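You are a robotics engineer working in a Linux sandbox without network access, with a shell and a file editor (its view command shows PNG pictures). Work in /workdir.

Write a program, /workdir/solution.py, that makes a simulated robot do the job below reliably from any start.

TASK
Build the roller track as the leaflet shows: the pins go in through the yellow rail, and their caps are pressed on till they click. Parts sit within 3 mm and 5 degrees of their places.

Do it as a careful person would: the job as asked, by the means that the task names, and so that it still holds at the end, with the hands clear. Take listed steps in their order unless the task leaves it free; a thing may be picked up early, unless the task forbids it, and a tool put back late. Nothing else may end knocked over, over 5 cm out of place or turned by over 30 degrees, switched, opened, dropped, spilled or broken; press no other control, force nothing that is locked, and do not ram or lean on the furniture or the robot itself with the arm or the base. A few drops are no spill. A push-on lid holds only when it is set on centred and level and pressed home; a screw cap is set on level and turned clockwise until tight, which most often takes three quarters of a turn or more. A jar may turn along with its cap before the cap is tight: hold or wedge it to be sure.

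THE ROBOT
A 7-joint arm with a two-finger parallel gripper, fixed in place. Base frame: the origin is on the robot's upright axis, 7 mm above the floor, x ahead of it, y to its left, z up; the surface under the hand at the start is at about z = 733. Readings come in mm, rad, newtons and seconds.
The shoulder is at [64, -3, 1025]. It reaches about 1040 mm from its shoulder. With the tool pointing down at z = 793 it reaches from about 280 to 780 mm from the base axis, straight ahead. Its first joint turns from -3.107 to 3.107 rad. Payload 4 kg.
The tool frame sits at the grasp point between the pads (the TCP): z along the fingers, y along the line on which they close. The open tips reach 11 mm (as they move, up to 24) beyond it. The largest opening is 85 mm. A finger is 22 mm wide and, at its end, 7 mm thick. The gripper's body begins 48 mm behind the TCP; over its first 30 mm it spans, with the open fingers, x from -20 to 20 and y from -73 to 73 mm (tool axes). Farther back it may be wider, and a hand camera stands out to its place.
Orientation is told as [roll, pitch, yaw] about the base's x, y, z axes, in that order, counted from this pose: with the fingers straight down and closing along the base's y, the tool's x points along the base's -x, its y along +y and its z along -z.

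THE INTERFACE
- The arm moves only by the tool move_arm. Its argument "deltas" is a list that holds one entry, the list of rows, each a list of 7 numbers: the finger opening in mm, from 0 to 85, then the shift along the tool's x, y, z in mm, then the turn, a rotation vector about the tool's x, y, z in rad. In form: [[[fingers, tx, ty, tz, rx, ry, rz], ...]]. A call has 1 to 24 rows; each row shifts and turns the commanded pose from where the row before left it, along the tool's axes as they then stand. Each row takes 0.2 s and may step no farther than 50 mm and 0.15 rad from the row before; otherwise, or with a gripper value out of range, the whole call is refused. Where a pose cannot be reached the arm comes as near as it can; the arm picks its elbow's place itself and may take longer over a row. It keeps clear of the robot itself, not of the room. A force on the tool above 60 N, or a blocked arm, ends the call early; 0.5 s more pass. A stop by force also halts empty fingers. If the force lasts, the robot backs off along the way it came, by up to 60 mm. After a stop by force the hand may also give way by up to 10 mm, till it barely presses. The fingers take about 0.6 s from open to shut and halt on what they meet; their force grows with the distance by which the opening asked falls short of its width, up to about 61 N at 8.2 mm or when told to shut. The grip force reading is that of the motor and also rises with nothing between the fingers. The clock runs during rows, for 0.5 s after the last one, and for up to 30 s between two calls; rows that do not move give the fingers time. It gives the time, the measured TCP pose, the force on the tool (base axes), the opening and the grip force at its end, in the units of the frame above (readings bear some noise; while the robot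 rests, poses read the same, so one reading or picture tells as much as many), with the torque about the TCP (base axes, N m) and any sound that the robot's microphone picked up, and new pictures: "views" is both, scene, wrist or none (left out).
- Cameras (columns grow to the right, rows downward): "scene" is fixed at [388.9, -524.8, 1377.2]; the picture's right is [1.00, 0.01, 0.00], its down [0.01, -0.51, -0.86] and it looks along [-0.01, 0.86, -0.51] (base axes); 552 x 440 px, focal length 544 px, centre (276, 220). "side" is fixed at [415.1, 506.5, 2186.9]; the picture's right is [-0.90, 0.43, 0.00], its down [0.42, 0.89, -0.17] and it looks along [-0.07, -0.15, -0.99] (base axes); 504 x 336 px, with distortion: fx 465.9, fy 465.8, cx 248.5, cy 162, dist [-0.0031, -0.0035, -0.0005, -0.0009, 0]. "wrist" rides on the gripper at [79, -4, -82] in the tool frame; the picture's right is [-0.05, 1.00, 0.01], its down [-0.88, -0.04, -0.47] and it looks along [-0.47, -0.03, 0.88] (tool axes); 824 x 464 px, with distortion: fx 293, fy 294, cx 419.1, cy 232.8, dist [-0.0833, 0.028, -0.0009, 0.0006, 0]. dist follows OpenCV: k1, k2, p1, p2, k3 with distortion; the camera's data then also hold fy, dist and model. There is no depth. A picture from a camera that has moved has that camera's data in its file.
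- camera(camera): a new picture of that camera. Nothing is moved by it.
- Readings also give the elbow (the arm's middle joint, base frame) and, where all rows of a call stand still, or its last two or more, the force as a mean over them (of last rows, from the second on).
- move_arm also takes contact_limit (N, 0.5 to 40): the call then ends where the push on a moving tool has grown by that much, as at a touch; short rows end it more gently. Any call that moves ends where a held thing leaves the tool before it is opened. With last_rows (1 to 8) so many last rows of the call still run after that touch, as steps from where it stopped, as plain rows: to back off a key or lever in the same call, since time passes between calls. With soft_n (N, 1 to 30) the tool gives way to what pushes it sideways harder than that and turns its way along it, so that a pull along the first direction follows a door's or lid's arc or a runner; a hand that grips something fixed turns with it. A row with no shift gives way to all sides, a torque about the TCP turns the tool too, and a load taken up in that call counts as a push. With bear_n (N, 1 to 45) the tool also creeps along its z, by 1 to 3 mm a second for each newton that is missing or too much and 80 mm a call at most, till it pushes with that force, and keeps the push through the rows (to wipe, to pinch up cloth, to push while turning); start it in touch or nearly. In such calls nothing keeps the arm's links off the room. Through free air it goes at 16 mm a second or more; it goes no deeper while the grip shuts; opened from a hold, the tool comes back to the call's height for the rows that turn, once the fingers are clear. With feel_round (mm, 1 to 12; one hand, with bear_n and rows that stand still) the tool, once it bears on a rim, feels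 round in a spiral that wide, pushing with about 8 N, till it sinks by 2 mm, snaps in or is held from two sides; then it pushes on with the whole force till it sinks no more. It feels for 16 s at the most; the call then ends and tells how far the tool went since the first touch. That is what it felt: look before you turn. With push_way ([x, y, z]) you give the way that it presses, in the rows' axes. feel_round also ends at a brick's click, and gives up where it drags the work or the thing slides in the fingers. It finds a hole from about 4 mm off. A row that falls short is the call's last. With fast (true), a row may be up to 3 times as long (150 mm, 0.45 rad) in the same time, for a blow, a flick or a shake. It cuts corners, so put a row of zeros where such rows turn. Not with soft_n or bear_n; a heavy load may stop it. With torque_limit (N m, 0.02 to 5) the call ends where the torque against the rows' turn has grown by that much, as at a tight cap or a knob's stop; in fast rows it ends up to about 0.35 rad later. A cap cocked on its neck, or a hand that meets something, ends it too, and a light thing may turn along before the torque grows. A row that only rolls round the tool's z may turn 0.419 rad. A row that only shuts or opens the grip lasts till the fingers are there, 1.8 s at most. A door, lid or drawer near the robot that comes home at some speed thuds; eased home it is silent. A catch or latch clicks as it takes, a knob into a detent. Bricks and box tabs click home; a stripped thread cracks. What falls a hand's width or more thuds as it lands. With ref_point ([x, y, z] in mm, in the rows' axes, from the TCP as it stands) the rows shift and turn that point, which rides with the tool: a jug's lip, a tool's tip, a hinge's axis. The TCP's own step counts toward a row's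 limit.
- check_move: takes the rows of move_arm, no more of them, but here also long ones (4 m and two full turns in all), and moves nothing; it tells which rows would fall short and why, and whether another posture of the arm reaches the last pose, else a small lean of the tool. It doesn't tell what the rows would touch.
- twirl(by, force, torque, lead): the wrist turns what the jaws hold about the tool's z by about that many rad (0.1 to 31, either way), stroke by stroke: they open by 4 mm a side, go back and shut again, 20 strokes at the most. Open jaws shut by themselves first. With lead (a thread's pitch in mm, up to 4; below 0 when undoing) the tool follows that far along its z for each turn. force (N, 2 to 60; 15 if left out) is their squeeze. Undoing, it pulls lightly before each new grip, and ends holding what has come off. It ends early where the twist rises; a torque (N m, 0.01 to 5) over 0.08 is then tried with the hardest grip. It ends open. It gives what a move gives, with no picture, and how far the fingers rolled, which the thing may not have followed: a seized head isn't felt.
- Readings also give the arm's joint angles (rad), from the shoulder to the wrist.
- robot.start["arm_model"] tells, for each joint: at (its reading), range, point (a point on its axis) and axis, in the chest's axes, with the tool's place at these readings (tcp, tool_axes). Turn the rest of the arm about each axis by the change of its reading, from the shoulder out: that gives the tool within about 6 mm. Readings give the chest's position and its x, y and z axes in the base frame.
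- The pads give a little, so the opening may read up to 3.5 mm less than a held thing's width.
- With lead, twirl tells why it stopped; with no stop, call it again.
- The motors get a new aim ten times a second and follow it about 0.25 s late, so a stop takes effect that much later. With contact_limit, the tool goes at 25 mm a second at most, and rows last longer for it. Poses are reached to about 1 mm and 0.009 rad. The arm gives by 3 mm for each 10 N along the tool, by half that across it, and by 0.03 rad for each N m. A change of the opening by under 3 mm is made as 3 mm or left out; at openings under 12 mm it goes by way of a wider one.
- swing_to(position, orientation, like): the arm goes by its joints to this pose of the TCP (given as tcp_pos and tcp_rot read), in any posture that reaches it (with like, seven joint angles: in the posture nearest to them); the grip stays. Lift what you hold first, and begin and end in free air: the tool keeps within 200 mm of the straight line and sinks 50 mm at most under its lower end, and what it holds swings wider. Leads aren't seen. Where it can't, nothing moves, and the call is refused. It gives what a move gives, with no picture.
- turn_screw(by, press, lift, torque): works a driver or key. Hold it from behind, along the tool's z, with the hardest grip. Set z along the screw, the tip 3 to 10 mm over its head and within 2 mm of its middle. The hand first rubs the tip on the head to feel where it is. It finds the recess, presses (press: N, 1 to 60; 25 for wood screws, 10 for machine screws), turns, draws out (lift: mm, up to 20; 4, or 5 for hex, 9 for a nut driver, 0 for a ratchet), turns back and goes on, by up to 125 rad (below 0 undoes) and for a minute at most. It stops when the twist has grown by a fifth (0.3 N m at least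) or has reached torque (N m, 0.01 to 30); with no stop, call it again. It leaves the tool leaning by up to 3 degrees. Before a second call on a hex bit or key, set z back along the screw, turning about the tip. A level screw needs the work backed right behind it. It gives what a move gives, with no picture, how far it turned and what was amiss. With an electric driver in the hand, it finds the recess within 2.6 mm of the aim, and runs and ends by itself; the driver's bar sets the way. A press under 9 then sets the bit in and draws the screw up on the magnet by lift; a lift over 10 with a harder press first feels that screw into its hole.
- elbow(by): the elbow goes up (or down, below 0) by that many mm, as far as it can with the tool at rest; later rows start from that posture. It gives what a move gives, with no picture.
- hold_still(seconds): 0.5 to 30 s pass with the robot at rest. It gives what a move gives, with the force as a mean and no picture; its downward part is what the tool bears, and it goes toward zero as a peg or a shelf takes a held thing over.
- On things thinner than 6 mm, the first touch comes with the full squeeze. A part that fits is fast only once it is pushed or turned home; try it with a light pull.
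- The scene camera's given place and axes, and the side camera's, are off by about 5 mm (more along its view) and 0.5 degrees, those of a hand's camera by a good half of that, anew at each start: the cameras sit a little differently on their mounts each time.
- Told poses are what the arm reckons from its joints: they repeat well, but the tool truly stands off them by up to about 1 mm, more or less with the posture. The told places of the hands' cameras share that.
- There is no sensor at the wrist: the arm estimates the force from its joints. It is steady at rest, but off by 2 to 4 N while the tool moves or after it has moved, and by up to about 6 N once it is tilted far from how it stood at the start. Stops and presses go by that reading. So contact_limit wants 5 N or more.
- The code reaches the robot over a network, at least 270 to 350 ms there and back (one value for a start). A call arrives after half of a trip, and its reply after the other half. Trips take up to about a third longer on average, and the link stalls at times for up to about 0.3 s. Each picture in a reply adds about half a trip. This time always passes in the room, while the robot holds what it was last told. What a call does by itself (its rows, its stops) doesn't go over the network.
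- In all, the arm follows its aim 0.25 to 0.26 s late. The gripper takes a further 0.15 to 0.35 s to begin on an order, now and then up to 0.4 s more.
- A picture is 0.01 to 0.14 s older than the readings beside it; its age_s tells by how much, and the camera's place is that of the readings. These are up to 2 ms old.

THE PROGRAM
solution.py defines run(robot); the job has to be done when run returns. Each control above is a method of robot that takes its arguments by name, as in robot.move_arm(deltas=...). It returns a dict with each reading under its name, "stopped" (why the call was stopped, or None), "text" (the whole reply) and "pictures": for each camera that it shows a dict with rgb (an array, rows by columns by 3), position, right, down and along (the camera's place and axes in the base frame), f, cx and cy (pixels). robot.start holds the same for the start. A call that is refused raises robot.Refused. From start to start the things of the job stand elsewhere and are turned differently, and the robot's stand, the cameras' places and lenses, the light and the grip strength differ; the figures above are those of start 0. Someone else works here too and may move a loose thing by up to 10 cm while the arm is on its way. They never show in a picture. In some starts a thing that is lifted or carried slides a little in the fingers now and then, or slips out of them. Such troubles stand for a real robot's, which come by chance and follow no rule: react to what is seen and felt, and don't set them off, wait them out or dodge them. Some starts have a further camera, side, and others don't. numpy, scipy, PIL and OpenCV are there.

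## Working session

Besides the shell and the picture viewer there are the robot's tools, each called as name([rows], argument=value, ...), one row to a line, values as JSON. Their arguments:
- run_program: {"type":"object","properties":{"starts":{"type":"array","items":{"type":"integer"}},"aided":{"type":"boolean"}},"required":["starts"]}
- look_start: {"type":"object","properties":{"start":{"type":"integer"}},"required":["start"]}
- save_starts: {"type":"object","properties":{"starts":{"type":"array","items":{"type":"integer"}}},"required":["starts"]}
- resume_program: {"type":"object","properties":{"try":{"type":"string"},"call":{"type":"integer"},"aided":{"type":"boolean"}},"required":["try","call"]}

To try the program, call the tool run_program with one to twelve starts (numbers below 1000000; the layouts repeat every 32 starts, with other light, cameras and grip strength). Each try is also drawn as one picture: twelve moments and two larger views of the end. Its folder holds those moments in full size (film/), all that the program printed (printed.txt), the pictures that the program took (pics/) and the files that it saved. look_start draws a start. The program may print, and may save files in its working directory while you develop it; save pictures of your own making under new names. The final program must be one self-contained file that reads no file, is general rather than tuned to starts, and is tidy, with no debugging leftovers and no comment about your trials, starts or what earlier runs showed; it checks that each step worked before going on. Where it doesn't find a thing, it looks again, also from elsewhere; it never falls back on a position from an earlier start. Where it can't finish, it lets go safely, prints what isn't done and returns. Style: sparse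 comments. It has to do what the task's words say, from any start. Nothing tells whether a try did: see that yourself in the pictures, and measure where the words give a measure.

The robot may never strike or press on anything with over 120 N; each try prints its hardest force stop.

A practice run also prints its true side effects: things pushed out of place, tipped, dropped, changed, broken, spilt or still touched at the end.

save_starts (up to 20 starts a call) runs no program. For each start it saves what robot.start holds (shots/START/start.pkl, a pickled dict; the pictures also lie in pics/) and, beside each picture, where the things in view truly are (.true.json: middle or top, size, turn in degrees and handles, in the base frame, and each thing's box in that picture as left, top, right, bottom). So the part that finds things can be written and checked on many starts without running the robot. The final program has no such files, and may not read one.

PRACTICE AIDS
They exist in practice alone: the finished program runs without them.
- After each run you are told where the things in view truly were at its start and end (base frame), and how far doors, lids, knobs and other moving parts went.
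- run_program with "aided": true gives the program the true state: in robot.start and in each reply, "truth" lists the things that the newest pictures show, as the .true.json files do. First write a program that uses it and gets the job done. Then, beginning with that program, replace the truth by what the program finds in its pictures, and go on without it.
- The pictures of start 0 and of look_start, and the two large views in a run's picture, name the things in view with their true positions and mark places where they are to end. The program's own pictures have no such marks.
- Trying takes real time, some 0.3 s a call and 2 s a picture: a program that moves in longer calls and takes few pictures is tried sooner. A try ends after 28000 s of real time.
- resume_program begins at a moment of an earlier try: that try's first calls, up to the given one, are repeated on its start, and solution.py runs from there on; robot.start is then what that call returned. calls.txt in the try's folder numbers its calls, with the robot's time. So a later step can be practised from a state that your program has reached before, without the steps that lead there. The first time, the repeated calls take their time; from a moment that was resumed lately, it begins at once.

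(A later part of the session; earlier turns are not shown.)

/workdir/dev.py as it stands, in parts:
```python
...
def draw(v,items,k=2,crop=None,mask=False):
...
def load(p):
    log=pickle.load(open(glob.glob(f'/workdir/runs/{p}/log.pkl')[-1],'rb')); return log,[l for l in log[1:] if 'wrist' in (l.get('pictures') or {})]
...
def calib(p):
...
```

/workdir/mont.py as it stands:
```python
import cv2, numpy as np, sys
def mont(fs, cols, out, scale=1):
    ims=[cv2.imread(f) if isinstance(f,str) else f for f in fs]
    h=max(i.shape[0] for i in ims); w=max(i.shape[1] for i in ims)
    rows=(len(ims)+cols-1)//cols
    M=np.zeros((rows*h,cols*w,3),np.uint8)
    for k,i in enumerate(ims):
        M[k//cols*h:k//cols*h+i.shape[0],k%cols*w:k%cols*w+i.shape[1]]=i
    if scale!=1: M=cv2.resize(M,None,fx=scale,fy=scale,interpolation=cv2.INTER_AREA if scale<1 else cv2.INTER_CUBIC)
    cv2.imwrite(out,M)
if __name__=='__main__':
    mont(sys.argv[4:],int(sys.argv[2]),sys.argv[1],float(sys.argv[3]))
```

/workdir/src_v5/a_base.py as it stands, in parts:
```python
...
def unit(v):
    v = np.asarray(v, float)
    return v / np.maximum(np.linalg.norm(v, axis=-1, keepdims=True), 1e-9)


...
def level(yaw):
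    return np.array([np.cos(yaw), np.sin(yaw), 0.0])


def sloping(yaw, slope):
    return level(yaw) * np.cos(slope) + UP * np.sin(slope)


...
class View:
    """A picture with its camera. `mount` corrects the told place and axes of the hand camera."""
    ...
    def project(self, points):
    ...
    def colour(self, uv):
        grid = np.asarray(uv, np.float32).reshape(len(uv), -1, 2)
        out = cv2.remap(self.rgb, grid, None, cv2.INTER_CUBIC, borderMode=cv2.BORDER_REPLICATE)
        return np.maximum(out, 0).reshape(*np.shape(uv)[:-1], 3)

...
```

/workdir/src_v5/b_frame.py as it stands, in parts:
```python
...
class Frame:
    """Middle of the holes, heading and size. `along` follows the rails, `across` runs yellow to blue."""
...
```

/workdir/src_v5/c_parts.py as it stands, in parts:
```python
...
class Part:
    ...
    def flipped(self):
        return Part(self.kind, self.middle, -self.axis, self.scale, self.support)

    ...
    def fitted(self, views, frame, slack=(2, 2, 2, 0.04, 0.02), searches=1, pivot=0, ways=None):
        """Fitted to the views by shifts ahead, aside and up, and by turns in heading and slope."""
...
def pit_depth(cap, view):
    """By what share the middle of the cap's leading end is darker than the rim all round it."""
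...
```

```bash
cd /workdir && cat > m1.py <<'E'
from dev import *
out=[]
for d in sorted(glob.glob('runs/*')):
    p=d[5:]
    if p<'021' or not os.path.exists(d+'/notes.txt') or p[:3] in('022','023','024','029','030','031','033'): continue
    L=[l for l in open(d+'/notes.txt') if ' pick cap' in l]
    if not L: continue
    try: log,fr,m=calib(p)
    except Exception as e: print(p,e); continue
    for line in L:
        g=re.match(r'#(\d+) pick cap <([-\d.]+),([-\d.]+),([-\d.]+) y(\d+) s(-?\d+)',line)
        i=int(g[1]); x,y,z,yaw,sl=map(float,g.groups()[1:])
        R=[l for l in log[1:i+1] if 'wrist' in (l.get('pictures') or {})][-4:]
        V=[View(r,mount=m) for r in R]
        part=Part(CAP,np.array([x,y,z]),sloping(rad(yaw),rad(sl)),fr.scale).fitted(V,fr,(.5,.5,.3,.02,.02),0).fitted(V[-1:],fr,(.5,.5,0,0,0),0)
        T=[t for r in R for t in r.get('truth',[]) if t['name']=='axle cap']
        t=min(T,key=lambda t:np.linalg.norm(part.middle-t['centre']))
        R=[{k:v for k,v in r.items() if k in('pictures','tcp_pos','tcp_rot','gripper_width')} for r in R]
        out.append((p,i,R,m,fr.x,part.middle,part.axis,t))
pickle.dump(out,open('mouth.pkl','wb')); print(len(out))
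E
time python3 m1.py
cat > m2.py <<'E'
from dev import *
D=pickle.load(open('mouth.pkl','rb'))
for p,i,R,m,x,mid,ax,t in D:
    fr=Frame(x); V=[View(r,mount=m) for r in R]; cap=Part(CAP,mid,ax,fr.scale)
    s=''
    for v in V:
        c=unit(v.eye-cap.middle)@cap.axis
        s+=' %5.2f:%.2f'%(c,pit_depth(cap if c>0 else cap.flipped(),v))
    print(p,i,'h%.0f'%(mid[2]-fr.table),'dy%4.0f'%((np.degrees(cap.yaw)-t['yaw'])%360),'s%3.0f'%np.degrees(cap.slope),t['tilt'],s)
E
python3 m2.py
```

```text
289
021_start15 379 h32 dy  89 s  0 90   0.13:0.00  0.41:0.44  0.40:0.20  0.41:0.28
021_start15 422 h32 dy  90 s -1 90  -0.10:0.00 -0.38:0.00 -0.37:0.00 -0.48:0.00
021_start15 466 h31 dy  88 s  0 90   0.16:0.00  0.42:0.39  0.42:0.14  0.43:0.35
021_start15 515 h32 dy  91 s -1 90  -0.11:0.00 -0.39:0.00 -0.39:0.00 -0.49:0.00
021_start25 278 h34 dy 180 s -0 90  -0.16:0.00 -0.44:0.00 -0.42:0.00 -0.53:0.00
021_start25 321 h35 dy 134 s  0 90  -0.13:0.00 -0.42:0.00 -0.39:0.00 -0.53:0.00
021_start25 361 h34 dy  91 s -0 90  -0.14:0.00 -0.44:0.00 -0.41:0.00 -0.53:0.00
021_start25 406 h33 dy  92 s  1 90   0.18:0.00  0.45:0.48  0.45:0.48  0.48:0.44
021_start33 266 h33 dy 223 s  1 91   0.18:0.00  0.42:0.31  0.47:0.26  0.46:0.32
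021_start33 304 h34 dy 272 s  0 90  -0.11:0.00 -0.37:0.00 -0.40:0.00 -0.50:0.00
021_start33 347 h33 dy 322 s  1 90   0.17:0.00  0.41:0.41  0.46:0.23  0.44:0.40
021_start33 392 h34 dy 158 s  3 92   0.22:0.05  0.47:0.35  0.49:0.53  0.45:0.33
021_start4 273 h34 dy 269 s  1 90   0.18:0.00  0.43:0.35  0.43:0.30  0.44:0.31
021_start4 349 h34 dy 267 s -0 90  -0.14:0.00 -0.41:0.00 -0.39:0.00 -0.49:0.00
021_start4 396 h34 dy 268 s  1 90   0.19:0.00  0.45:0.34  0.44:0.32  0.44:0.36
021_start4 443 h34 dy 268 s -0 90  -0.13:0.00 -0.40:0.00 -0.40:0.00 -0.50:0.00
021_start44 267 h33 dy 296 s  1 90   0.14:0.00  0.41:0.36  0.41:0.33  0.43:0.30
021_start44 330 h33 dy 273 s  0 90  -0.11:0.00 -0.39:0.00 -0.38:0.00 -0.48:0.00
021_start44 442 h33 dy 273 s  1 90   0.17:0.00  0.43:0.41  0.42:0.35  0.43:0.31
021_start44 489 h34 dy 284 s 72 161   0.95:0.49  0.76:0.60  0.92:0.70  0.95:0.46
021_start44 511 h36 dy 221 s 74 163   0.99:0.52  0.97:0.69  0.93:0.58  0.96:0.45
021_start44 536 h33 dy 270 s  0 90   0.10:0.00  0.37:0.30  0.38:0.27  0.42:0.33
021_start44 618 h34 dy  85 s  1 90  -0.13:0.00 -0.40:0.00 -0.39:0.00 -0.47:0.00
021_start73 269 h32 dy 335 s  0 90  -0.10:0.00 -0.37:0.00 -0.37:0.00 -0.50:0.00
021_start73 315 h32 dy  91 s -0 90  -0.11:0.00 -0.38:0.00 -0.39:0.00 -0.50:0.00
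021_start73 358 h32 dy 270 s -0 90  -0.12:0.00 -0.39:0.00 -0.39:0.00 -0.50:0.00
021_start73 424 h32 dy  89 s  0 90   0.19:0.01  0.44:0.39  0.45:0.45  0.46:0.37
025_start11 267 h32 dy  98 s  1 90   0.15:0.00  0.42:0.27  0.42:0.30  0.42:0.26
025_start11 332 h20 dy 271 s  1 90  -0.08:0.00 -0.35:0.01 -0.35:0.00 -0.48:0.22
025_start11 401 h21 dy 270 s  2 90  -0.05:0.00 -0.32:0.00 -0.32:0.00 -0.46:0.24
025_start11 470 h21 dy 270 s  1 90  -0.08:0.00 -0.35:0.00 -0.33:0.00 -0.46:0.17
025_start14 271 h33 dy 179 s  0 90  -0.09:0.00 -0.37:0.00 -0.35:0.00 -0.47:0.00
025_start14 344 h32 dy  95 s  1 90   0.15:0.00  0.42:0.36  0.41:0.38  0.43:0.32
025_start14 419 h33 dy 268 s  1 90   0.16:0.00  0.43:0.32  0.42:0.35  0.44:0.34
025_start15 303 h32 dy  90 s  1 90   0.14:0.00  0.42:0.46  0.41:0.15  0.42:0.29
025_start15 373 h20 dy  90 s  3 90  -0.08:0.00 -0.33:0.00 -0.34:0.00 -0.48:0.00
025_start15 444 h21 dy  90 s  0 90   0.12:0.00  0.38:0.47  0.38:0.65  0.44:0.68
025_start15 513 h21 dy  90 s  1 90  -0.11:0.00 -0.36:0.00 -0.37:0.00 -0.49:0.00
025_start26 271 h33 dy 180 s -0 90  -0.11:0.00 -0.37:0.00 -0.39:0.00 -0.49:0.00
025_start26 337 h21 dy  89 s  0 90  -0.13:0.00 -0.34:0.00 -0.30:0.00 -0.41:0.00
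025_start26 383 h8 dy 338 s 89 180   1.00:0.47  0.91:0.61  0.94:0.38  0.59:0.48
025_start26 425 h8 dy 155 s 86 180   0.99:0.50  0.90:0.52  0.94:0.67  1.00:0.76
025_start26 437 h8 dy 155 s 87 180   0.99:0.50  0.90:0.50  0.94:0.65  1.00:0.76
025_start26 450 h8 dy 155 s 88 180   0.99:0.51  0.89:0.49  0.93:0.67  1.00:0.50
025_start26 476 h19 dy  35 s 89 180   0.95:0.59  0.96:0.58  0.87:0.68  1.00:0.55
025_start27 273 h32 dy 219 s -5 91   0.04:0.00  0.31:0.36  0.34:0.31  0.41:0.40
025_start27 346 h21 dy  90 s  0 90  -0.11:0.00 -0.39:0.00 -0.33:0.00 -0.48:0.00
025_start27 411 h21 dy  90 s  0 90  -0.11:0.00 -0.37:0.00 -0.35:0.00 -0.48:0.00
025_start27 481 h21 dy  90 s -0 90  -0.12:0.00 -0.38:0.00 -0.36:0.00 -0.48:0.00
025_start30 267 h32 dy 273 s  1 90   0.17:0.00  0.43:0.24  0.43:0.29  0.44:0.24
025_start30 340 h22 dy  90 s  2 90  -0.12:0.00 -0.36:0.00 -0.37:0.00 -0.49:0.00
025_start30 414 h22 dy  91 s  2 90  -0.11:0.00 -0.35:0.00 -0.37:0.00 -0.41:0.00
025_start30 485 h22 dy  91 s  1 90  -0.12:0.00 -0.36:0.00 -0.38:0.00 -0.49:0.00
025_start4 270 h34 dy 268 s  1 90   0.18:0.00  0.45:0.37  0.43:0.30  0.45:0.33
025_start4 341 h22 dy 269 s  0 90  -0.15:0.00 -0.40:0.00 -0.39:0.00 -0.51:0.00
025_start4 411 h21 dy 270 s -0 90  -0.15:0.00 -0.40:0.00 -0.40:0.00 -0.51:0.00
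025_start4 438 h19 dy 346 s 89 180   1.00:0.72  0.91:0.66  0.91:0.71  1.00:0.60
025_start4 465 h19 dy 150 s 90 180   0.95:0.65  0.96:0.68  0.87:0.69  1.00:0.61
025_start4 492 h20 dy 324 s 89 180   0.95:0.65  0.96:0.69  0.87:0.68  1.00:0.61
025_start4 513 h20 dy 143 s 90 180   0.95:0.66  0.96:0.68  0.86:0.68  1.00:0.61
025_start44 306 h33 dy 296 s  0 90   0.12:0.00  0.40:0.35  0.39:0.30  0.42:0.30
025_start44 378 h20 dy 270 s  1 90  -0.10:0.00 -0.35:0.01 -0.35:0.06 -0.48:0.31
025_start44 451 h19 dy 117 s 90 180   0.99:0.49  0.89:0.47  0.88:0.46  0.59:0.37
025_start44 474 h22 dy 270 s  1 90  -0.14:0.00 -0.37:0.00 -0.41:0.00 -0.48:0.00
025_start44 542 h19 dy  83 s 89 180   1.00:0.73  0.91:0.71  0.90:0.71  1.00:0.61
026_start14 265 h33 dy 180 s  0 90  -0.11:0.00 -0.38:0.00 -0.39:0.00 -0.47:0.00
026_start14 298 h33 dy  92 s  0 90  -0.10:0.00 -0.36:0.00 -0.37:0.00 -0.47:0.00
026_start14 330 h33 dy  91 s  0 90  -0.09:0.00 -0.36:0.00 -0.37:0.00 -0.47:0.00
026_start14 364 h33 dy  90 s  0 90   0.14:0.00  0.39:0.28  0.41:0.37  0.43:0.33
026_start26 266 h33 dy 180 s  0 90  -0.10:0.00 -0.36:0.00 -0.37:0.00 -0.48:0.00
026_start26 297 h33 dy 268 s  0 90  -0.12:0.00 -0.37:0.00 -0.39:0.00 -0.48:0.00
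026_start26 328 h34 dy 269 s  0 90  -0.11:0.00 -0.37:0.00 -0.38:0.00 -0.48:0.00
026_start26 358 h34 dy 269 s -0 90  -0.08:0.00 -0.35:0.00 -0.36:0.00 -0.48:0.00
027_start130 275 h34 dy  87 s  1 90   0.16:0.00  0.42:0.43  0.43:0.28  0.42:0.37
027_start130 306 h34 dy  86 s  0 90   0.13:0.00  0.39:0.40  0.39:0.32  0.42:0.37
027_start130 341 h34 dy 261 s  0 90   0.13:0.00  0.38:0.30  0.43:0.39  0.42:0.34
027_start130 371 h34 dy  77 s  0 90   0.12:0.00  0.34:0.22  0.41:0.30  0.42:0.32
027_start131 276 h32 dy  87 s  1 90   0.16:0.00  0.42:0.46  0.42:0.28  0.41:0.36
027_start131 307 h33 dy  88 s -1 90  -0.08:0.00 -0.35:0.00 -0.36:0.00 -0.47:0.00
027_start131 338 h32 dy  85 s  1 90   0.17:0.00  0.44:0.48  0.44:0.32  0.41:0.39
027_start131 368 h33 dy  88 s -0 90  -0.09:0.00 -0.36:0.00 -0.37:0.00 -0.47:0.00
027_start146 283 h33 dy  23 s  1 90   0.20:0.03  0.45:0.37  0.46:0.38  0.45:0.38
027_start146 315 h33 dy  85 s -0 90  -0.13:0.00 -0.38:0.00 -0.39:0.00 -0.50:0.00
027_start146 349 h32 dy 273 s  0 90   0.20:0.11  0.45:0.43  0.45:0.38  0.45:0.38
027_start146 385 h33 dy  87 s  0 90   0.14:0.00  0.40:0.37  0.39:0.54  0.44:0.44
027_start147 270 h33 dy  91 s  1 90   0.17:0.00  0.43:0.47  0.45:0.23  0.44:0.32
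027_start147 303 h32 dy 270 s -0 90  -0.12:0.00 -0.39:0.00 -0.41:0.00 -0.49:0.00
027_start147 334 h32 dy 270 s  1 90   0.16:0.00  0.42:0.47  0.44:0.34  0.45:0.33
027_start147 364 h33 dy  91 s -0 90  -0.14:0.00 -0.40:0.00 -0.42:0.00 -0.50:0.00
027_start148 276 h31 dy 181 s -0 91   0.10:0.00  0.36:0.52  0.39:0.30  0.42:0.52
027_start148 307 h31 dy 271 s -0 90  -0.09:0.00 -0.36:0.00 -0.37:0.00 -0.47:0.00
027_start148 341 h31 dy  90 s  1 90  -0.06:0.00 -0.34:0.00 -0.35:0.00 -0.47:0.00
027_start148 377 h31 dy 270 s  1 90   0.12:0.00  0.39:0.64  0.40:0.55  0.41:0.70
027_start149 278 h35 dy 172 s  2 92   0.12:0.00  0.41:0.27  0.40:0.30  0.44:0.31
027_start149 311 h34 dy 271 s  0 90  -0.09:0.00 -0.39:0.00 -0.37:0.00 -0.47:0.00
027_start149 344 h34 dy 272 s -0 90   0.09:0.00  0.39:0.24  0.37:0.31  0.40:0.25
027_start149 378 h34 dy 271 s -0 90  -0.09:0.00 -0.38:0.00 -0.37:0.00 -0.46:0.00
027_start152 306 h34 dy 180 s  0 90  -0.10:0.00 -0.38:0.00 -0.35:0.00 -0.48:0.00
027_start152 341 h33 dy 216 s  2 91   0.16:0.00  0.43:0.37  0.42:0.34  0.44:0.33
027_start152 376 h33 dy 105 s  0 90  -0.13:0.00 -0.41:0.00 -0.38:0.00 -0.48:0.00
027_start152 409 h34 dy  91 s  0 90   0.15:0.00  0.43:0.34  0.40:0.31  0.42:0.35
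027_start157 268 h32 dy  91 s  2 90   0.16:0.00  0.40:0.37  0.44:0.23  0.40:0.20
027_start157 299 h32 dy  90 s -0 90  -0.10:0.00 -0.35:0.00 -0.39:0.00 -0.45:0.00
027_start157 331 h33 dy 270 s -0 90  -0.12:0.00 -0.35:0.00 -0.42:0.00 -0.46:0.00
027_start157 364 h32 dy  90 s -1 90   0.11:0.00  0.34:0.07  0.40:0.18  0.40:0.25
028_start135 281 h34 dy 103 s  0 90   0.17:0.00  0.44:0.45  0.44:0.22  0.45:0.31
028_start135 310 h34 dy 254 s  0 90   0.15:0.00  0.41:0.00  0.44:0.25  0.46:0.12
028_start135 342 h34 dy 252 s  0 90   0.17:0.00  0.42:0.02  0.45:0.33  0.46:0.22
028_start135 372 h33 dy 267 s  0 90   0.18:0.00  0.43:0.09  0.46:0.26  0.46:0.20
028_start136 266 h32 dy 213 s -0 91  -0.11:0.00 -0.38:0.00 -0.38:0.00 -0.50:0.00
028_start136 305 h32 dy 254 s  1 90   0.18:0.00  0.45:0.35  0.44:0.32  0.44:0.30
028_start136 344 h32 dy 269 s -0 90  -0.11:0.00 -0.39:0.00 -0.38:0.00 -0.50:0.00
028_start136 377 h33 dy 270 s -5 90   0.08:0.00  0.36:0.33  0.35:0.25  0.44:0.33
028_start136 424 h45 dy  90 s -0 90  -0.15:0.00 -0.44:0.00 -0.44:0.00 -0.50:0.00
028_start137 269 h32 dy 335 s -1 90  -0.10:0.00 -0.37:0.00 -0.37:0.00 -0.47:0.00
028_start137 304 h32 dy  90 s -0 90  -0.09:0.00 -0.36:0.00 -0.36:0.00 -0.46:0.00
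028_start137 336 h31 dy  90 s -0 90  -0.07:0.00 -0.34:0.00 -0.34:0.00 -0.46:0.00
028_start137 366 h31 dy  90 s  1 90   0.15:0.00  0.40:0.35  0.42:0.40  0.41:0.39
028_start138 273 h31 dy 270 s  1 90   0.14:0.00  0.41:0.38  0.41:0.28  0.43:0.34
028_start138 306 h31 dy  90 s -0 90  -0.10:0.00 -0.39:0.00 -0.38:0.00 -0.47:0.00
028_start138 340 h31 dy  90 s  1 90   0.15:0.00  0.42:0.37  0.41:0.31  0.41:0.33
028_start138 370 h32 dy 270 s -1 90  -0.12:0.00 -0.39:0.00 -0.38:0.00 -0.48:0.00
028_start139 270 h32 dy  98 s -2 90   0.07:0.00  0.35:0.18  0.35:0.22  0.44:0.27
028_start139 306 h32 dy  92 s  0 90   0.13:0.00  0.40:0.24  0.40:0.25  0.42:0.23
028_start139 336 h32 dy 269 s -1 90  -0.12:0.00 -0.39:0.00 -0.38:0.00 -0.47:0.00
028_start139 367 h32 dy 269 s -0 90  -0.12:0.00 -0.39:0.00 -0.39:0.00 -0.47:0.00
028_start140 276 h33 dy 295 s  0 90   0.15:0.00  0.44:0.32  0.42:0.31  0.46:0.32
028_start140 311 h33 dy 272 s  1 90  -0.11:0.00 -0.41:0.00 -0.38:0.00 -0.51:0.00
028_start140 342 h33 dy 274 s  0 90   0.17:0.00  0.45:0.36  0.43:0.25  0.48:0.33
028_start140 373 h34 dy 124 s  2 92  -0.09:0.00 -0.40:0.00 -0.34:0.00 -0.50:0.00
028_start141 271 h33 dy 266 s  1 90   0.13:0.00  0.41:0.34  0.40:0.34  0.41:0.30
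028_start141 303 h34 dy 269 s -1 90  -0.10:0.00 -0.39:0.00 -0.37:0.00 -0.47:0.00
028_start141 333 h33 dy 269 s  1 90   0.14:0.00  0.42:0.33  0.40:0.33  0.41:0.30
028_start141 368 h33 dy 269 s -0 90  -0.08:0.00 -0.37:0.00 -0.36:0.00 -0.47:0.00
028_start143 272 h32 dy  89 s  1 90   0.21:0.02  0.46:0.34  0.47:0.24  0.46:0.27
028_start143 307 h32 dy  90 s -0 90  -0.15:0.00 -0.41:0.00 -0.42:0.00 -0.51:0.00
028_start143 344 h32 dy  89 s  1 90   0.22:0.00  0.46:0.49  0.47:0.31  0.47:0.40
028_start143 373 h32 dy  89 s  1 90  -0.14:0.00 -0.40:0.00 -0.40:0.00 -0.50:0.00
028_start150 268 h32 dy 189 s  0 90  -0.12:0.00 -0.39:0.00 -0.38:0.00 -0.51:0.00
028_start150 298 h32 dy 270 s  0 90  -0.13:0.00 -0.40:0.00 -0.39:0.00 -0.51:0.00
028_start150 331 h33 dy 269 s  0 90  -0.12:0.00 -0.39:0.00 -0.38:0.00 -0.51:0.00
028_start150 361 h33 dy  90 s  0 90  -0.13:0.00 -0.40:0.00 -0.39:0.00 -0.51:0.00
028_start155 265 h32 dy 217 s  2 91   0.20:0.01  0.45:0.36  0.47:0.34  0.44:0.40
028_start155 296 h32 dy 269 s -0 90  -0.13:0.00 -0.40:0.00 -0.39:0.00 -0.49:0.00
028_start155 329 h32 dy 269 s  1 90   0.19:0.00  0.45:0.37  0.45:0.33  0.45:0.36
028_start155 360 h32 dy 269 s  0 90  -0.13:0.00 -0.39:0.00 -0.40:0.00 -0.49:0.00
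028_start156 267 h34 dy 104 s  0 90   0.10:0.00  0.38:0.44  0.38:0.26  0.39:0.36
028_start156 300 h34 dy  93 s -0 90  -0.08:0.00 -0.36:0.00 -0.36:0.00 -0.45:0.00
028_start156 334 h34 dy 269 s -0 90   0.11:0.00  0.38:0.40  0.38:0.33  0.40:0.37
028_start156 366 h34 dy 270 s  0 90  -0.08:0.00 -0.35:0.00 -0.36:0.00 -0.46:0.00
028_start158 264 h32 dy 274 s  0 90   0.14:0.00  0.40:0.36  0.40:0.38  0.41:0.27
028_start158 299 h32 dy 274 s  0 90  -0.09:0.00 -0.37:0.00 -0.36:0.00 -0.47:0.00
028_start158 332 h31 dy 242 s  2 90   0.16:0.00  0.44:0.37  0.42:0.37  0.41:0.29
028_start158 368 h32 dy 274 s -0 90  -0.09:0.00 -0.36:0.00 -0.37:0.00 -0.47:0.00
032_start128 319 h32 dy 156 s  0 90  -0.15:0.00 -0.42:0.00 -0.42:0.00 -0.50:0.00
032_start128 353 h32 dy 266 s  1 90   0.18:0.00  0.45:0.33  0.44:0.34  0.46:0.30
032_start128 390 h32 dy  85 s  0 90  -0.15:0.00 -0.43:0.00 -0.41:0.00 -0.51:0.00
032_start128 420 h31 dy  87 s  0 90   0.18:0.00  0.45:0.31  0.44:0.24  0.45:0.32
032_start128 457 h6 dy  28 s-87 0  -0.98:0.00 -0.87:0.00 -0.86:0.00 -0.96:0.00
032_start128 499 h10 dy 270 s  1 90  -0.06:0.00  0.08:0.00 -0.38:0.00 -0.47:0.00
032_start128 535 h7 dy  72 s-90 0  -0.97:0.00 -0.85:0.00 -0.85:0.00 -0.95:0.00
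032_start133 324 h34 dy  89 s  1 90   0.14:0.00  0.42:0.31  0.41:0.27  0.45:0.32
032_start133 355 h34 dy 319 s -0 90  -0.13:0.00 -0.41:0.00 -0.39:0.00 -0.49:0.00
032_start133 386 h34 dy 275 s  1 90   0.18:0.00  0.45:0.32  0.44:0.27  0.44:0.31
032_start133 418 h35 dy  89 s  0 90  -0.12:0.00 -0.40:0.00 -0.38:0.00 -0.50:0.00
032_start133 460 h8 dy  38 s 90 180   0.99:0.53  0.90:0.49  0.90:0.62  0.58:0.49
032_start133 480 h7 dy  35 s 89 180   0.99:0.54  0.90:0.49  0.91:0.66  0.60:0.46
032_start134 513 h31 dy  88 s  1 90   0.17:0.00  0.47:0.29  0.38:0.29  0.44:0.28
032_start134 553 h8 dy 340 s 89 180   0.99:0.47  0.91:0.48  0.91:0.45  0.59:0.44
032_start134 576 h22 dy  90 s -0 90  -0.15:0.00 -0.40:0.00 -0.41:0.00 -0.49:0.00
032_start134 591 h22 dy  81 s -1 87  -0.16:0.00 -0.41:0.00 -0.41:0.00 -0.50:0.00
032_start134 604 h22 dy  81 s -2 87  -0.17:0.00 -0.43:0.00 -0.43:0.00 -0.51:0.00
032_start134 618 h22 dy  81 s -1 87  -0.16:0.00 -0.40:0.00 -0.41:0.00 -0.49:0.00
032_start134 674 h32 dy 270 s  0 90   0.09:0.00 -0.03:0.00  0.44:0.30  0.44:0.36
032_start134 716 h8 dy  39 s-88 0  -0.99:0.00 -0.91:0.00 -0.91:0.00 -0.94:0.00
032_start134 761 h11 dy  90 s -0 90  -0.04:0.00 -0.34:0.00  0.13:0.00 -0.47:0.00
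032_start134 813 h33 dy  90 s  0 90  -0.02:0.00 -0.36:0.00  0.15:0.00 -0.48:0.00
032_start134 859 h8 dy 357 s 89 180   0.99:0.51  0.90:0.52  0.91:0.47  0.60:0.48
032_start134 885 h23 dy 270 s -1 90   0.14:0.00  0.36:0.00  0.42:0.24  0.43:0.22
032_start136 402 h31 dy 213 s  2 91   0.20:0.00  0.45:0.34  0.46:0.30  0.48:0.35
032_start136 441 h32 dy 270 s -0 90  -0.11:0.00 -0.39:0.00 -0.38:0.00 -0.50:0.00
032_start136 487 h9 dy  90 s  0 90  -0.05:0.00 -0.39:0.02  0.04:0.00 -0.46:0.00
032_start136 551 h21 dy 270 s  0 90   0.14:0.00  0.40:0.44  0.38:0.35  0.43:0.53
032_start136 583 h32 dy 270 s -0 90  -0.24:0.00 -0.58:0.00 -0.22:0.00 -0.50:0.00
032_start136 618 h32 dy 268 s  0 90   0.13:0.00  0.51:0.33  0.12:0.00  0.43:0.33
032_start136 658 h9 dy  90 s  1 90  -0.09:0.00 -0.37:0.00 -0.31:0.00 -0.45:0.00
032_start136 673 h9 dy  89 s  2 90  -0.11:0.00 -0.34:0.00 -0.34:0.00 -0.46:0.00
032_start136 687 h10 dy  90 s  4 90  -0.06:0.00 -0.31:0.00 -0.30:0.00 -0.48:0.00
032_start136 704 h9 dy  90 s -1 90  -0.15:0.00 -0.39:0.00 -0.38:0.00 -0.46:0.00
032_start136 718 h9 dy  90 s -0 90  -0.13:0.00 -0.37:0.00 -0.37:0.00 -0.37:0.00
032_start136 732 h9 dy  90 s  0 90  -0.14:0.00 -0.37:0.00 -0.37:0.00 -0.37:0.00
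032_start136 746 h10 dy  90 s  1 90  -0.13:0.00 -0.36:0.00 -0.36:0.00 -0.47:0.00
032_start136 781 h7 dy 304 s-90 0  -1.00:0.00 -0.95:0.04 -0.93:0.00 -0.57:0.00
032_start145 413 h34 dy  90 s  1 90   0.17:0.00  0.44:0.41  0.43:0.33  0.44:0.35
032_start145 443 h34 dy  90 s  0 90  -0.12:0.00 -0.40:0.00 -0.39:0.00 -0.49:0.00
032_start145 478 h35 dy  90 s  1 90   0.18:0.00  0.45:0.44  0.44:0.29  0.44:0.28
032_start145 519 h12 dy 223 s 21 124   0.24:0.34 -0.03:0.00 -0.00:0.00 -0.45:0.17
032_start145 564 h34 dy  91 s -0 90  -0.14:0.00 -0.41:0.00 -0.41:0.00 -0.49:0.00
032_start145 598 h7 dy 186 s 90 180   0.99:0.73  0.90:0.62  0.87:0.64  0.95:0.48
032_start145 634 h22 dy 270 s  0 90   0.10:0.00  0.36:0.59  0.36:0.66  0.43:0.65
032_start151 725 h33 dy 266 s  1 90   0.07:0.00  0.36:0.36  0.33:0.28  0.41:0.39
032_start151 765 h34 dy 100 s  1 90   0.12:0.00  0.40:0.40  0.39:0.33  0.41:0.38
032_start151 797 h6 dy 318 s-90 0  -1.00:0.00 -0.95:0.00 -0.95:0.00 -0.94:0.00
032_start151 838 h7 dy   4 s-89 0  -1.00:0.01 -0.92:0.00 -0.90:0.00 -0.93:0.00
032_start151 880 h35 dy  92 s -1 90  -0.39:0.00 -0.64:0.00 -0.25:0.00 -0.48:0.00
032_start151 917 h11 dy  90 s  0 90  -0.23:0.00 -0.53:0.02 -0.21:0.00 -0.44:0.00
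032_start151 930 h10 dy  90 s  1 90   0.12:0.00  0.37:0.29  0.34:0.03  0.38:0.16
032_start151 968 h8 dy  10 s 89 180   0.98:0.42  0.86:0.68  0.89:0.57  0.95:0.44
032_start151 995 h22 dy  91 s -0 90  -0.12:0.00 -0.35:0.00 -0.39:0.00 -0.48:0.00
032_start151 1028 h22 dy 270 s -0 90  -0.16:0.00 -0.40:0.00 -0.41:0.00 -0.48:0.00
032_start151 1069 h34 dy  90 s  0 90  -0.07:0.00 -0.37:0.00  0.16:0.01 -0.47:0.00
032_start151 1107 h10 dy  90 s  0 90   0.03:0.00  0.37:0.52  0.16:0.05  0.38:0.39
032_start151 1150 h44 dy  72 s 10 102   0.06:0.00 -0.25:0.02 -0.24:0.00 -0.48:0.00
032_start151 1185 h44 dy  45 s -0 91  -0.14:0.00 -0.43:0.00 -0.41:0.00 -0.47:0.00
032_start151 1223 h8 dy 221 s 89 180   1.00:0.53  0.92:0.56  0.90:0.67  0.61:0.53
032_start151 1248 h22 dy  90 s  0 90  -0.12:0.00 -0.37:0.00 -0.37:0.00 -0.47:0.00
032_start151 1281 h22 dy  90 s  0 90  -0.11:0.00 -0.37:0.00 -0.37:0.00 -0.47:0.00
032_start151 1313 h22 dy  90 s -0 90  -0.11:0.00 -0.36:0.00 -0.37:0.00 -0.47:0.00
034_start129 397 h33 dy 224 s  2 91   0.17:0.00  0.40:0.39  0.46:0.30  0.41:0.36
034_start129 443 h43 dy 183 s 11 102   0.03:0.00 -0.01:0.00 -0.38:0.00 -0.48:0.00
034_start129 480 h34 dy 152 s  1 92  -0.03:0.00 -0.01:0.00 -0.43:0.00 -0.45:0.00
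034_start129 510 h33 dy 273 s -0 90   0.11:0.00  0.06:0.00  0.49:0.32  0.40:0.35
034_start129 546 h34 dy 274 s  0 90  -0.03:0.00 -0.44:0.00 -0.06:0.00 -0.46:0.00
034_start132 465 h33 dy 270 s  0 90   0.10:0.00  0.49:0.35  0.06:0.00  0.46:0.40
034_start132 571 h21 dy  90 s  0 90  -0.14:0.00 -0.40:0.01 -0.39:0.01 -0.50:0.10
034_start132 635 h21 dy 271 s  0 90   0.16:0.00  0.41:0.60  0.42:0.51  0.44:0.57
034_start132 670 h7 dy 159 s 89 180   0.99:0.39  0.93:0.43  0.89:0.47  0.94:0.56
034_start132 706 h10 dy 270 s  0 90  -0.03:0.00 -0.13:0.00  0.30:0.35  0.41:0.58
034_start132 744 h32 dy 278 s-46 43  -0.64:0.00 -0.30:0.00 -0.46:0.00  0.10:0.00
034_start132 777 h23 dy 258 s 50 140   0.86:0.69  0.94:0.78  0.93:0.77  0.72:0.41
034_start132 795 h20 dy 202 s 89 180   0.99:0.74  0.89:0.69  0.89:0.65  0.92:0.39
034_start132 809 h20 dy 209 s 87 180   1.00:0.50  0.90:0.62  0.92:0.70  0.91:0.48
034_start132 824 h20 dy  22 s 90 180   0.99:0.53  0.89:0.64  0.88:0.69  0.93:0.40
034_start132 841 h20 dy 200 s 88 180   1.00:0.50  0.90:0.65  0.90:0.69  0.92:0.47
034_start132 855 h20 dy  25 s 90 180   0.99:0.51  0.88:0.65  0.88:0.70  0.93:0.54
034_start132 872 h20 dy 206 s 88 180   1.00:0.50  0.90:0.65  0.90:0.70  0.92:0.50
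034_start132 889 h19 dy 214 s 87 180   1.00:0.53  0.91:0.59  0.91:0.69  0.91:0.38
034_start132 905 h20 dy 209 s 89 180   1.00:0.47  0.90:0.60  0.90:0.69  0.93:0.39
034_start132 919 h20 dy 209 s 88 180   1.00:0.51  0.89:0.62  0.91:0.69  0.92:0.46
034_start134 371 h32 dy 267 s  1 90   0.18:0.00  0.45:0.33  0.44:0.28  0.44:0.28
034_start134 404 h8 dy 294 s 90 180   1.00:0.57  0.92:0.58  0.94:0.50  0.58:0.52
034_start134 428 h22 dy 270 s  1 90  -0.15:0.00 -0.42:0.00 -0.37:0.00 -0.49:0.00
034_start134 445 h22 dy 270 s  1 90  -0.12:0.00 -0.38:0.00 -0.38:0.00 -0.48:0.00
034_start134 459 h22 dy 270 s  1 90  -0.12:0.00 -0.38:0.00 -0.38:0.00 -0.49:0.00
034_start134 473 h22 dy 270 s  1 90  -0.13:0.00 -0.38:0.00 -0.38:0.00 -0.48:0.00
034_start134 487 h23 dy 270 s  1 90  -0.12:0.00 -0.37:0.00 -0.37:0.00 -0.48:0.00
034_start134 532 h32 dy 270 s  0 90   0.15:0.00  0.40:0.30  0.41:0.37  0.43:0.36
034_start134 579 h8 dy  24 s 89 180   0.99:0.50  0.90:0.48  0.91:0.47  0.60:0.50
034_start134 604 h22 dy 269 s  0 90  -0.16:0.00 -0.41:0.00 -0.39:0.00 -0.49:0.00
034_start134 617 h21 dy 269 s  1 90  -0.12:0.00 -0.38:0.00 -0.37:0.00 -0.48:0.00
034_start134 667 h8 dy 113 s 89 180   0.99:0.46  0.90:0.48  0.91:0.50  0.60:0.47
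034_start134 690 h23 dy 270 s  1 90  -0.15:0.00 -0.39:0.00 -0.40:0.00 -0.48:0.00
034_start134 726 h22 dy 270 s  1 90  -0.14:0.00 -0.43:0.00 -0.35:0.00 -0.48:0.00
034_start134 743 h23 dy 271 s  1 90  -0.12:0.00 -0.37:0.00 -0.38:0.00 -0.48:0.00
034_start134 759 h23 dy 269 s  1 90  -0.12:0.00 -0.38:0.00 -0.37:0.00 -0.48:0.00
034_start134 776 h23 dy 269 s  1 90  -0.11:0.00 -0.36:0.00 -0.37:0.00 -0.57:0.00
034_start136 308 h32 dy 213 s  2 91   0.20:0.00  0.46:0.33  0.47:0.29  0.45:0.33
034_start136 341 h32 dy 224 s  0 90  -0.11:0.00 -0.39:0.00 -0.38:0.00 -0.49:0.00
034_start136 380 h46 dy 219 s  7 99  -0.03:0.00 -0.31:0.00 -0.36:0.00 -0.51:0.00
034_start136 420 h32 dy  89 s -1 90   0.07:0.00  0.43:0.33 -0.05:0.00  0.44:0.36
034_start136 464 h8 dy  40 s 89 180   0.99:0.73  0.87:0.66  0.92:0.65  0.95:0.37
034_start136 478 h8 dy 232 s 87 180   1.00:0.43  0.91:0.66  0.92:0.68  0.93:0.39
034_start136 495 h7 dy 224 s 88 180   1.00:0.45  0.91:0.63  0.91:0.68  0.94:0.42
034_start136 512 h8 dy 219 s 88 180   1.00:0.43  0.92:0.64  0.91:0.65  0.94:0.43
034_start136 528 h8 dy 223 s 87 180   1.00:0.47  0.91:0.58  0.92:0.67  0.94:0.38
034_start136 542 h8 dy 226 s 89 180   1.00:0.46  0.92:0.62  0.91:0.68  0.94:0.43
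034_start136 590 h32 dy 270 s  1 90   0.16:0.00  0.52:0.34  0.27:0.13  0.43:0.35
034_start143 277 h32 dy  89 s  1 90   0.22:0.01  0.46:0.47  0.46:0.19  0.48:0.30
034_start143 313 h32 dy  89 s  1 90   0.23:0.00  0.31:0.32  0.56:0.35  0.47:0.30
034_start143 354 h7 dy  44 s-88 0  -0.99:0.00 -0.90:0.00 -0.90:0.00 -0.59:0.00
034_start143 394 h32 dy  89 s  0 90  -0.17:0.00 -0.43:0.00 -0.43:0.00 -0.51:0.00
034_start143 444 h10 dy 269 s  1 90  -0.15:0.00 -0.38:0.00 -0.38:0.00 -0.48:0.00
034_start143 486 h33 dy  90 s  1 90   0.14:0.00  0.47:0.24  0.02:0.00  0.47:0.41
034_start143 518 h10 dy  91 s  1 90  -0.08:0.00 -0.12:0.00 -0.42:0.00 -0.49:0.00
034_start143 535 h10 dy  91 s  1 90  -0.16:0.00 -0.38:0.00 -0.39:0.00 -0.49:0.00
034_start143 551 h10 dy  90 s -0 90  -0.17:0.00 -0.40:0.00 -0.39:0.00 -0.49:0.00
034_start143 566 h10 dy  91 s  0 90  -0.17:0.00 -0.39:0.00 -0.40:0.00 -0.48:0.00
034_start143 606 h12 dy 138 s-87 0  -0.99:0.00 -0.91:0.00 -0.91:0.00 -0.58:0.00
034_start143 650 h9 dy 270 s  0 90  -0.19:0.00 -0.49:0.00 -0.30:0.00 -0.49:0.00
034_start153 321 h35 dy 180 s -0 90  -0.09:0.00 -0.38:0.00 -0.35:0.00 -0.48:0.00
034_start153 350 h35 dy 161 s -0 90  -0.09:0.00 -0.37:0.00 -0.35:0.00 -0.48:0.00
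034_start153 381 h35 dy 269 s  1 90  -0.11:0.00 -0.39:0.00 -0.36:0.00 -0.49:0.00
034_start153 414 h34 dy  91 s  0 90   0.13:0.00  0.41:0.44  0.39:0.34  0.43:0.34
034_start153 464 h7 dy 355 s-89 0  -0.99:0.00 -0.90:0.00 -0.91:0.00 -0.60:0.00
034_start159 415 h33 dy  94 s  1 90   0.16:0.00  0.43:0.40  0.42:0.21  0.43:0.33
034_start159 454 h34 dy  86 s  1 90  -0.09:0.00  0.17:0.00 -0.33:0.00 -0.46:0.00
034_start159 485 h10 dy  90 s -0 90  -0.17:0.00 -0.36:0.00 -0.43:0.00 -0.46:0.00
034_start159 516 h34 dy 174 s  0 91  -0.11:0.00 -0.38:0.00 -0.38:0.00 -0.48:0.00
034_start159 546 h34 dy  69 s  1 90   0.17:0.00  0.43:0.46  0.43:0.23  0.43:0.33
real	1m2.501s
user	0m41.484s
sys	0m3.733s
```

```bash
cd /workdir && cat mont.py && cat > m3.py <<'E'
from dev import *
D=pickle.load(open('mouth.pkl','rb'))
want=[tuple(a.split(':')) for a in sys.argv[1:]]
rows=[]
for w in want:
  for p,i,R,m,x,mid,ax,t in D:
    if (p,str(i))!=w: continue
    fr=Frame(x); V=[View(r,mount=m) for r in R]; cap=Part(CAP,mid,ax,fr.scale)
    ims=[]
    for v in V:
        ims.append(cv2.resize(draw(v,[],k=4,crop=(v.project(mid),30,30)),(160,160),interpolation=cv2.INTER_AREA))
    rows.append(np.hstack(ims))
if len(rows)%2: rows.append(0*rows[0])
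cv2.imwrite('v/a.png',np.vstack([np.hstack(rows[k:k+2]) for k in range(0,len(rows),2)]))
E
python3 m3.py 025_start11:332 025_start44:378 032_start136:487 034_start132:571 028_start135:310 027_start157:364 028_start139:270 028_start139:336 032_start151:930 032_start134:885
```

```text
import cv2, numpy as np, sys
def mont(fs, cols, out, scale=1):
    ims=[cv2.imread(f) if isinstance(f,str) else f for f in fs]
    h=max(i.shape[0] for i in ims); w=max(i.shape[1] for i in ims)
    rows=(len(ims)+cols-1)//cols
    M=np.zeros((rows*h,cols*w,3),np.uint8)
    for k,i in enumerate(ims):
        M[k//cols*h:k//cols*h+i.shape[0],k%cols*w:k%cols*w+i.shape[1]]=i
    if scale!=1: M=cv2.resize(M,None,fx=scale,fy=scale,interpolation=cv2.INTER_AREA if scale<1 else cv2.INTER_CUBIC)
    cv2.imwrite(out,M)
if __name__=='__main__':
    mont(sys.argv[4:],int(sys.argv[2]),sys.argv[1],float(sys.argv[3]))
```

View /workdir/v/a.png

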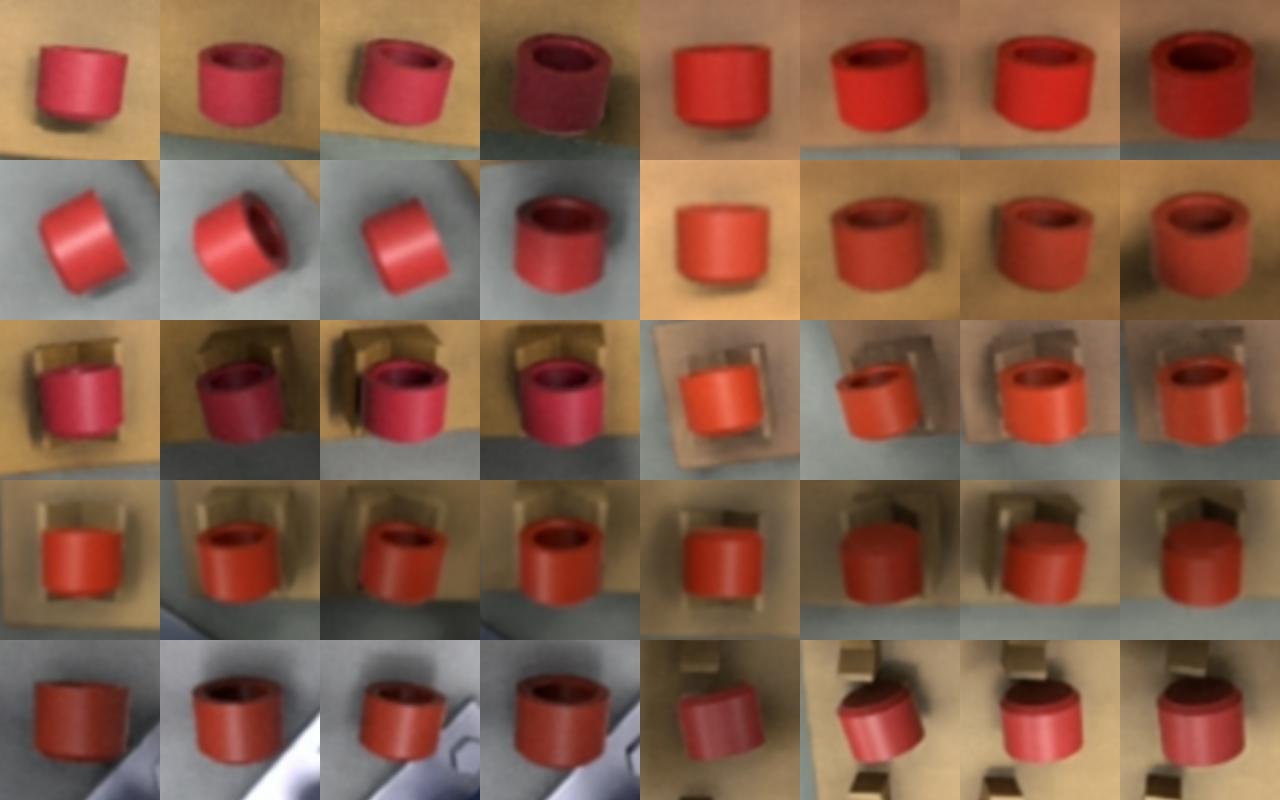

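```bash
cd /workdir && cat > m4.py <<'E'
from dev import *
D=pickle.load(open('mouth.pkl','rb'))
P=[]
for p,i,R,m,x,mid,ax,t in D:
    fr=Frame(x); V=[View(r,mount=m) for r in R]; cap0=Part(CAP,mid,ax,fr.scale)
    both=[cap0.fitted(V,fr),cap0.flipped().fitted(V,fr)]
    rec=[]
    for k,cap in enumerate(both):
      for j,v in enumerate(V):
        c=unit(v.eye-cap.middle)@cap.axis
        if abs(c)<0.3: continue
        cp=cap if c>0 else cap.flipped()
        side=level(cp.yaw+np.pi/2)
        a,b=np.mgrid[-14:14.1:.5,-14:14.1:.5][...,None]*cp.scale
        rgb=v.colour(v.project(cp.at(8)+b*side+a*np.cross(cp.axis,side)))
        rec.append((k,j,abs(c),(c>0)^(k==1),rgb))
    P.append((p,i,[c.support for c in both],rec))
pickle.dump(P,open('patches.pkl','wb'))
E
time python3 m4.py
cat > m5.py <<'E'
from dev import *
P=pickle.load(open('patches.pkl','rb'))
a,b=np.mgrid[-14:14.1:.5,-14:14.1:.5]; r=np.hypot(a,b)
def uneven(rgb,R=8.5):
    m=r<R
    y=np.log(cv2.GaussianBlur(rgb[...,0],(0,0),1)[m]+15)
    A=np.c_[np.ones(m.sum()),a[m],b[m]]
    return np.std(y-A@np.linalg.lstsq(A,y,rcond=None)[0])
if __name__=='__main__':
  for lab in (0,1):
    rows=[(np.median([uneven(q[4]) for q in rec if q[0]==0]),p,i,s,[q for q in rec if q[0]==0][-1][4]) for p,i,s,rec in P if rec[0][3]==lab]
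    rows.sort(key=lambda x:x[0])
    print(lab,len(rows),np.percentile([x[0] for x in rows],[0,1,5,25,50,75,95,99,100]).round(3)*100,'supp diff',np.percentile([x[3][0]-x[3][1] for x in rows],[0,1,5,25,50,75,100]))
    ims=[np.clip(x[4][...,::-1]*200/np.percentile(x[4][...,0],98),0,255).astype(np.uint8) for x in rows]
    mont(ims,22,f'v/l{lab}.png')
    print([(x[1],x[2],round(x[0],3),round(x[3][0]-x[3][1],2)) for x in (rows[-12:] if lab==0 else rows[:6])])
  cv2.imwrite('v/a.png',np.vstack([cv2.imread(f'v/l{l}.png') for l in (0,1)]))
E
python3 m5.py | sed 's/np.float64//g'
```

```text
0 152 [ 0.9  1.1  1.8  2.3  2.8  3.8  7.3  9.5 17.4] supp diff [-0.02 -0.01  0.07  0.17  0.2   0.22  0.3 ]
[('032_start136', 673, (0.061), np.float32(0.07)), ('032_start136', 746, (0.062), np.float32(0.07)), ('032_start136', 687, (0.065), np.float32(-0.02)), ('032_start136', 658, (0.07), np.float32(0.08)), ('032_start136', 704, (0.076), np.float32(0.13)), ('032_start136', 487, (0.083), np.float32(0.04)), ('025_start11', 470, (0.087), np.float32(-0.01)), ('034_start132', 571, (0.092), np.float32(0.07)), ('025_start11', 332, (0.092), np.float32(0.07)), ('025_start11', 401, (0.094), np.float32(0.07)), ('025_start44', 378, (0.096), np.float32(0.02)), ('032_start145', 519, (0.174), np.float32(-0.01))]
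1 137 [ 8.5  9.6 11.5 15.1 17.4 26.1 33.5 40.3 43.2] supp diff [-0.14 -0.14 -0.09 -0.03  0.01  0.04  0.13]
[('027_start157', 364, (0.085), np.float32(-0.05)), ('032_start134', 885, (0.094), np.float32(-0.14)), ('028_start139', 270, (0.099), np.float32(-0.06)), ('028_start135', 310, (0.111), np.float32(-0.01)), ('028_start139', 306, (0.111), np.float32(-0.01)), ('028_start135', 372, (0.112), np.float32(-0.01))]
real	0m21.213s
user	0m40.710s
sys	0m0.707s
```

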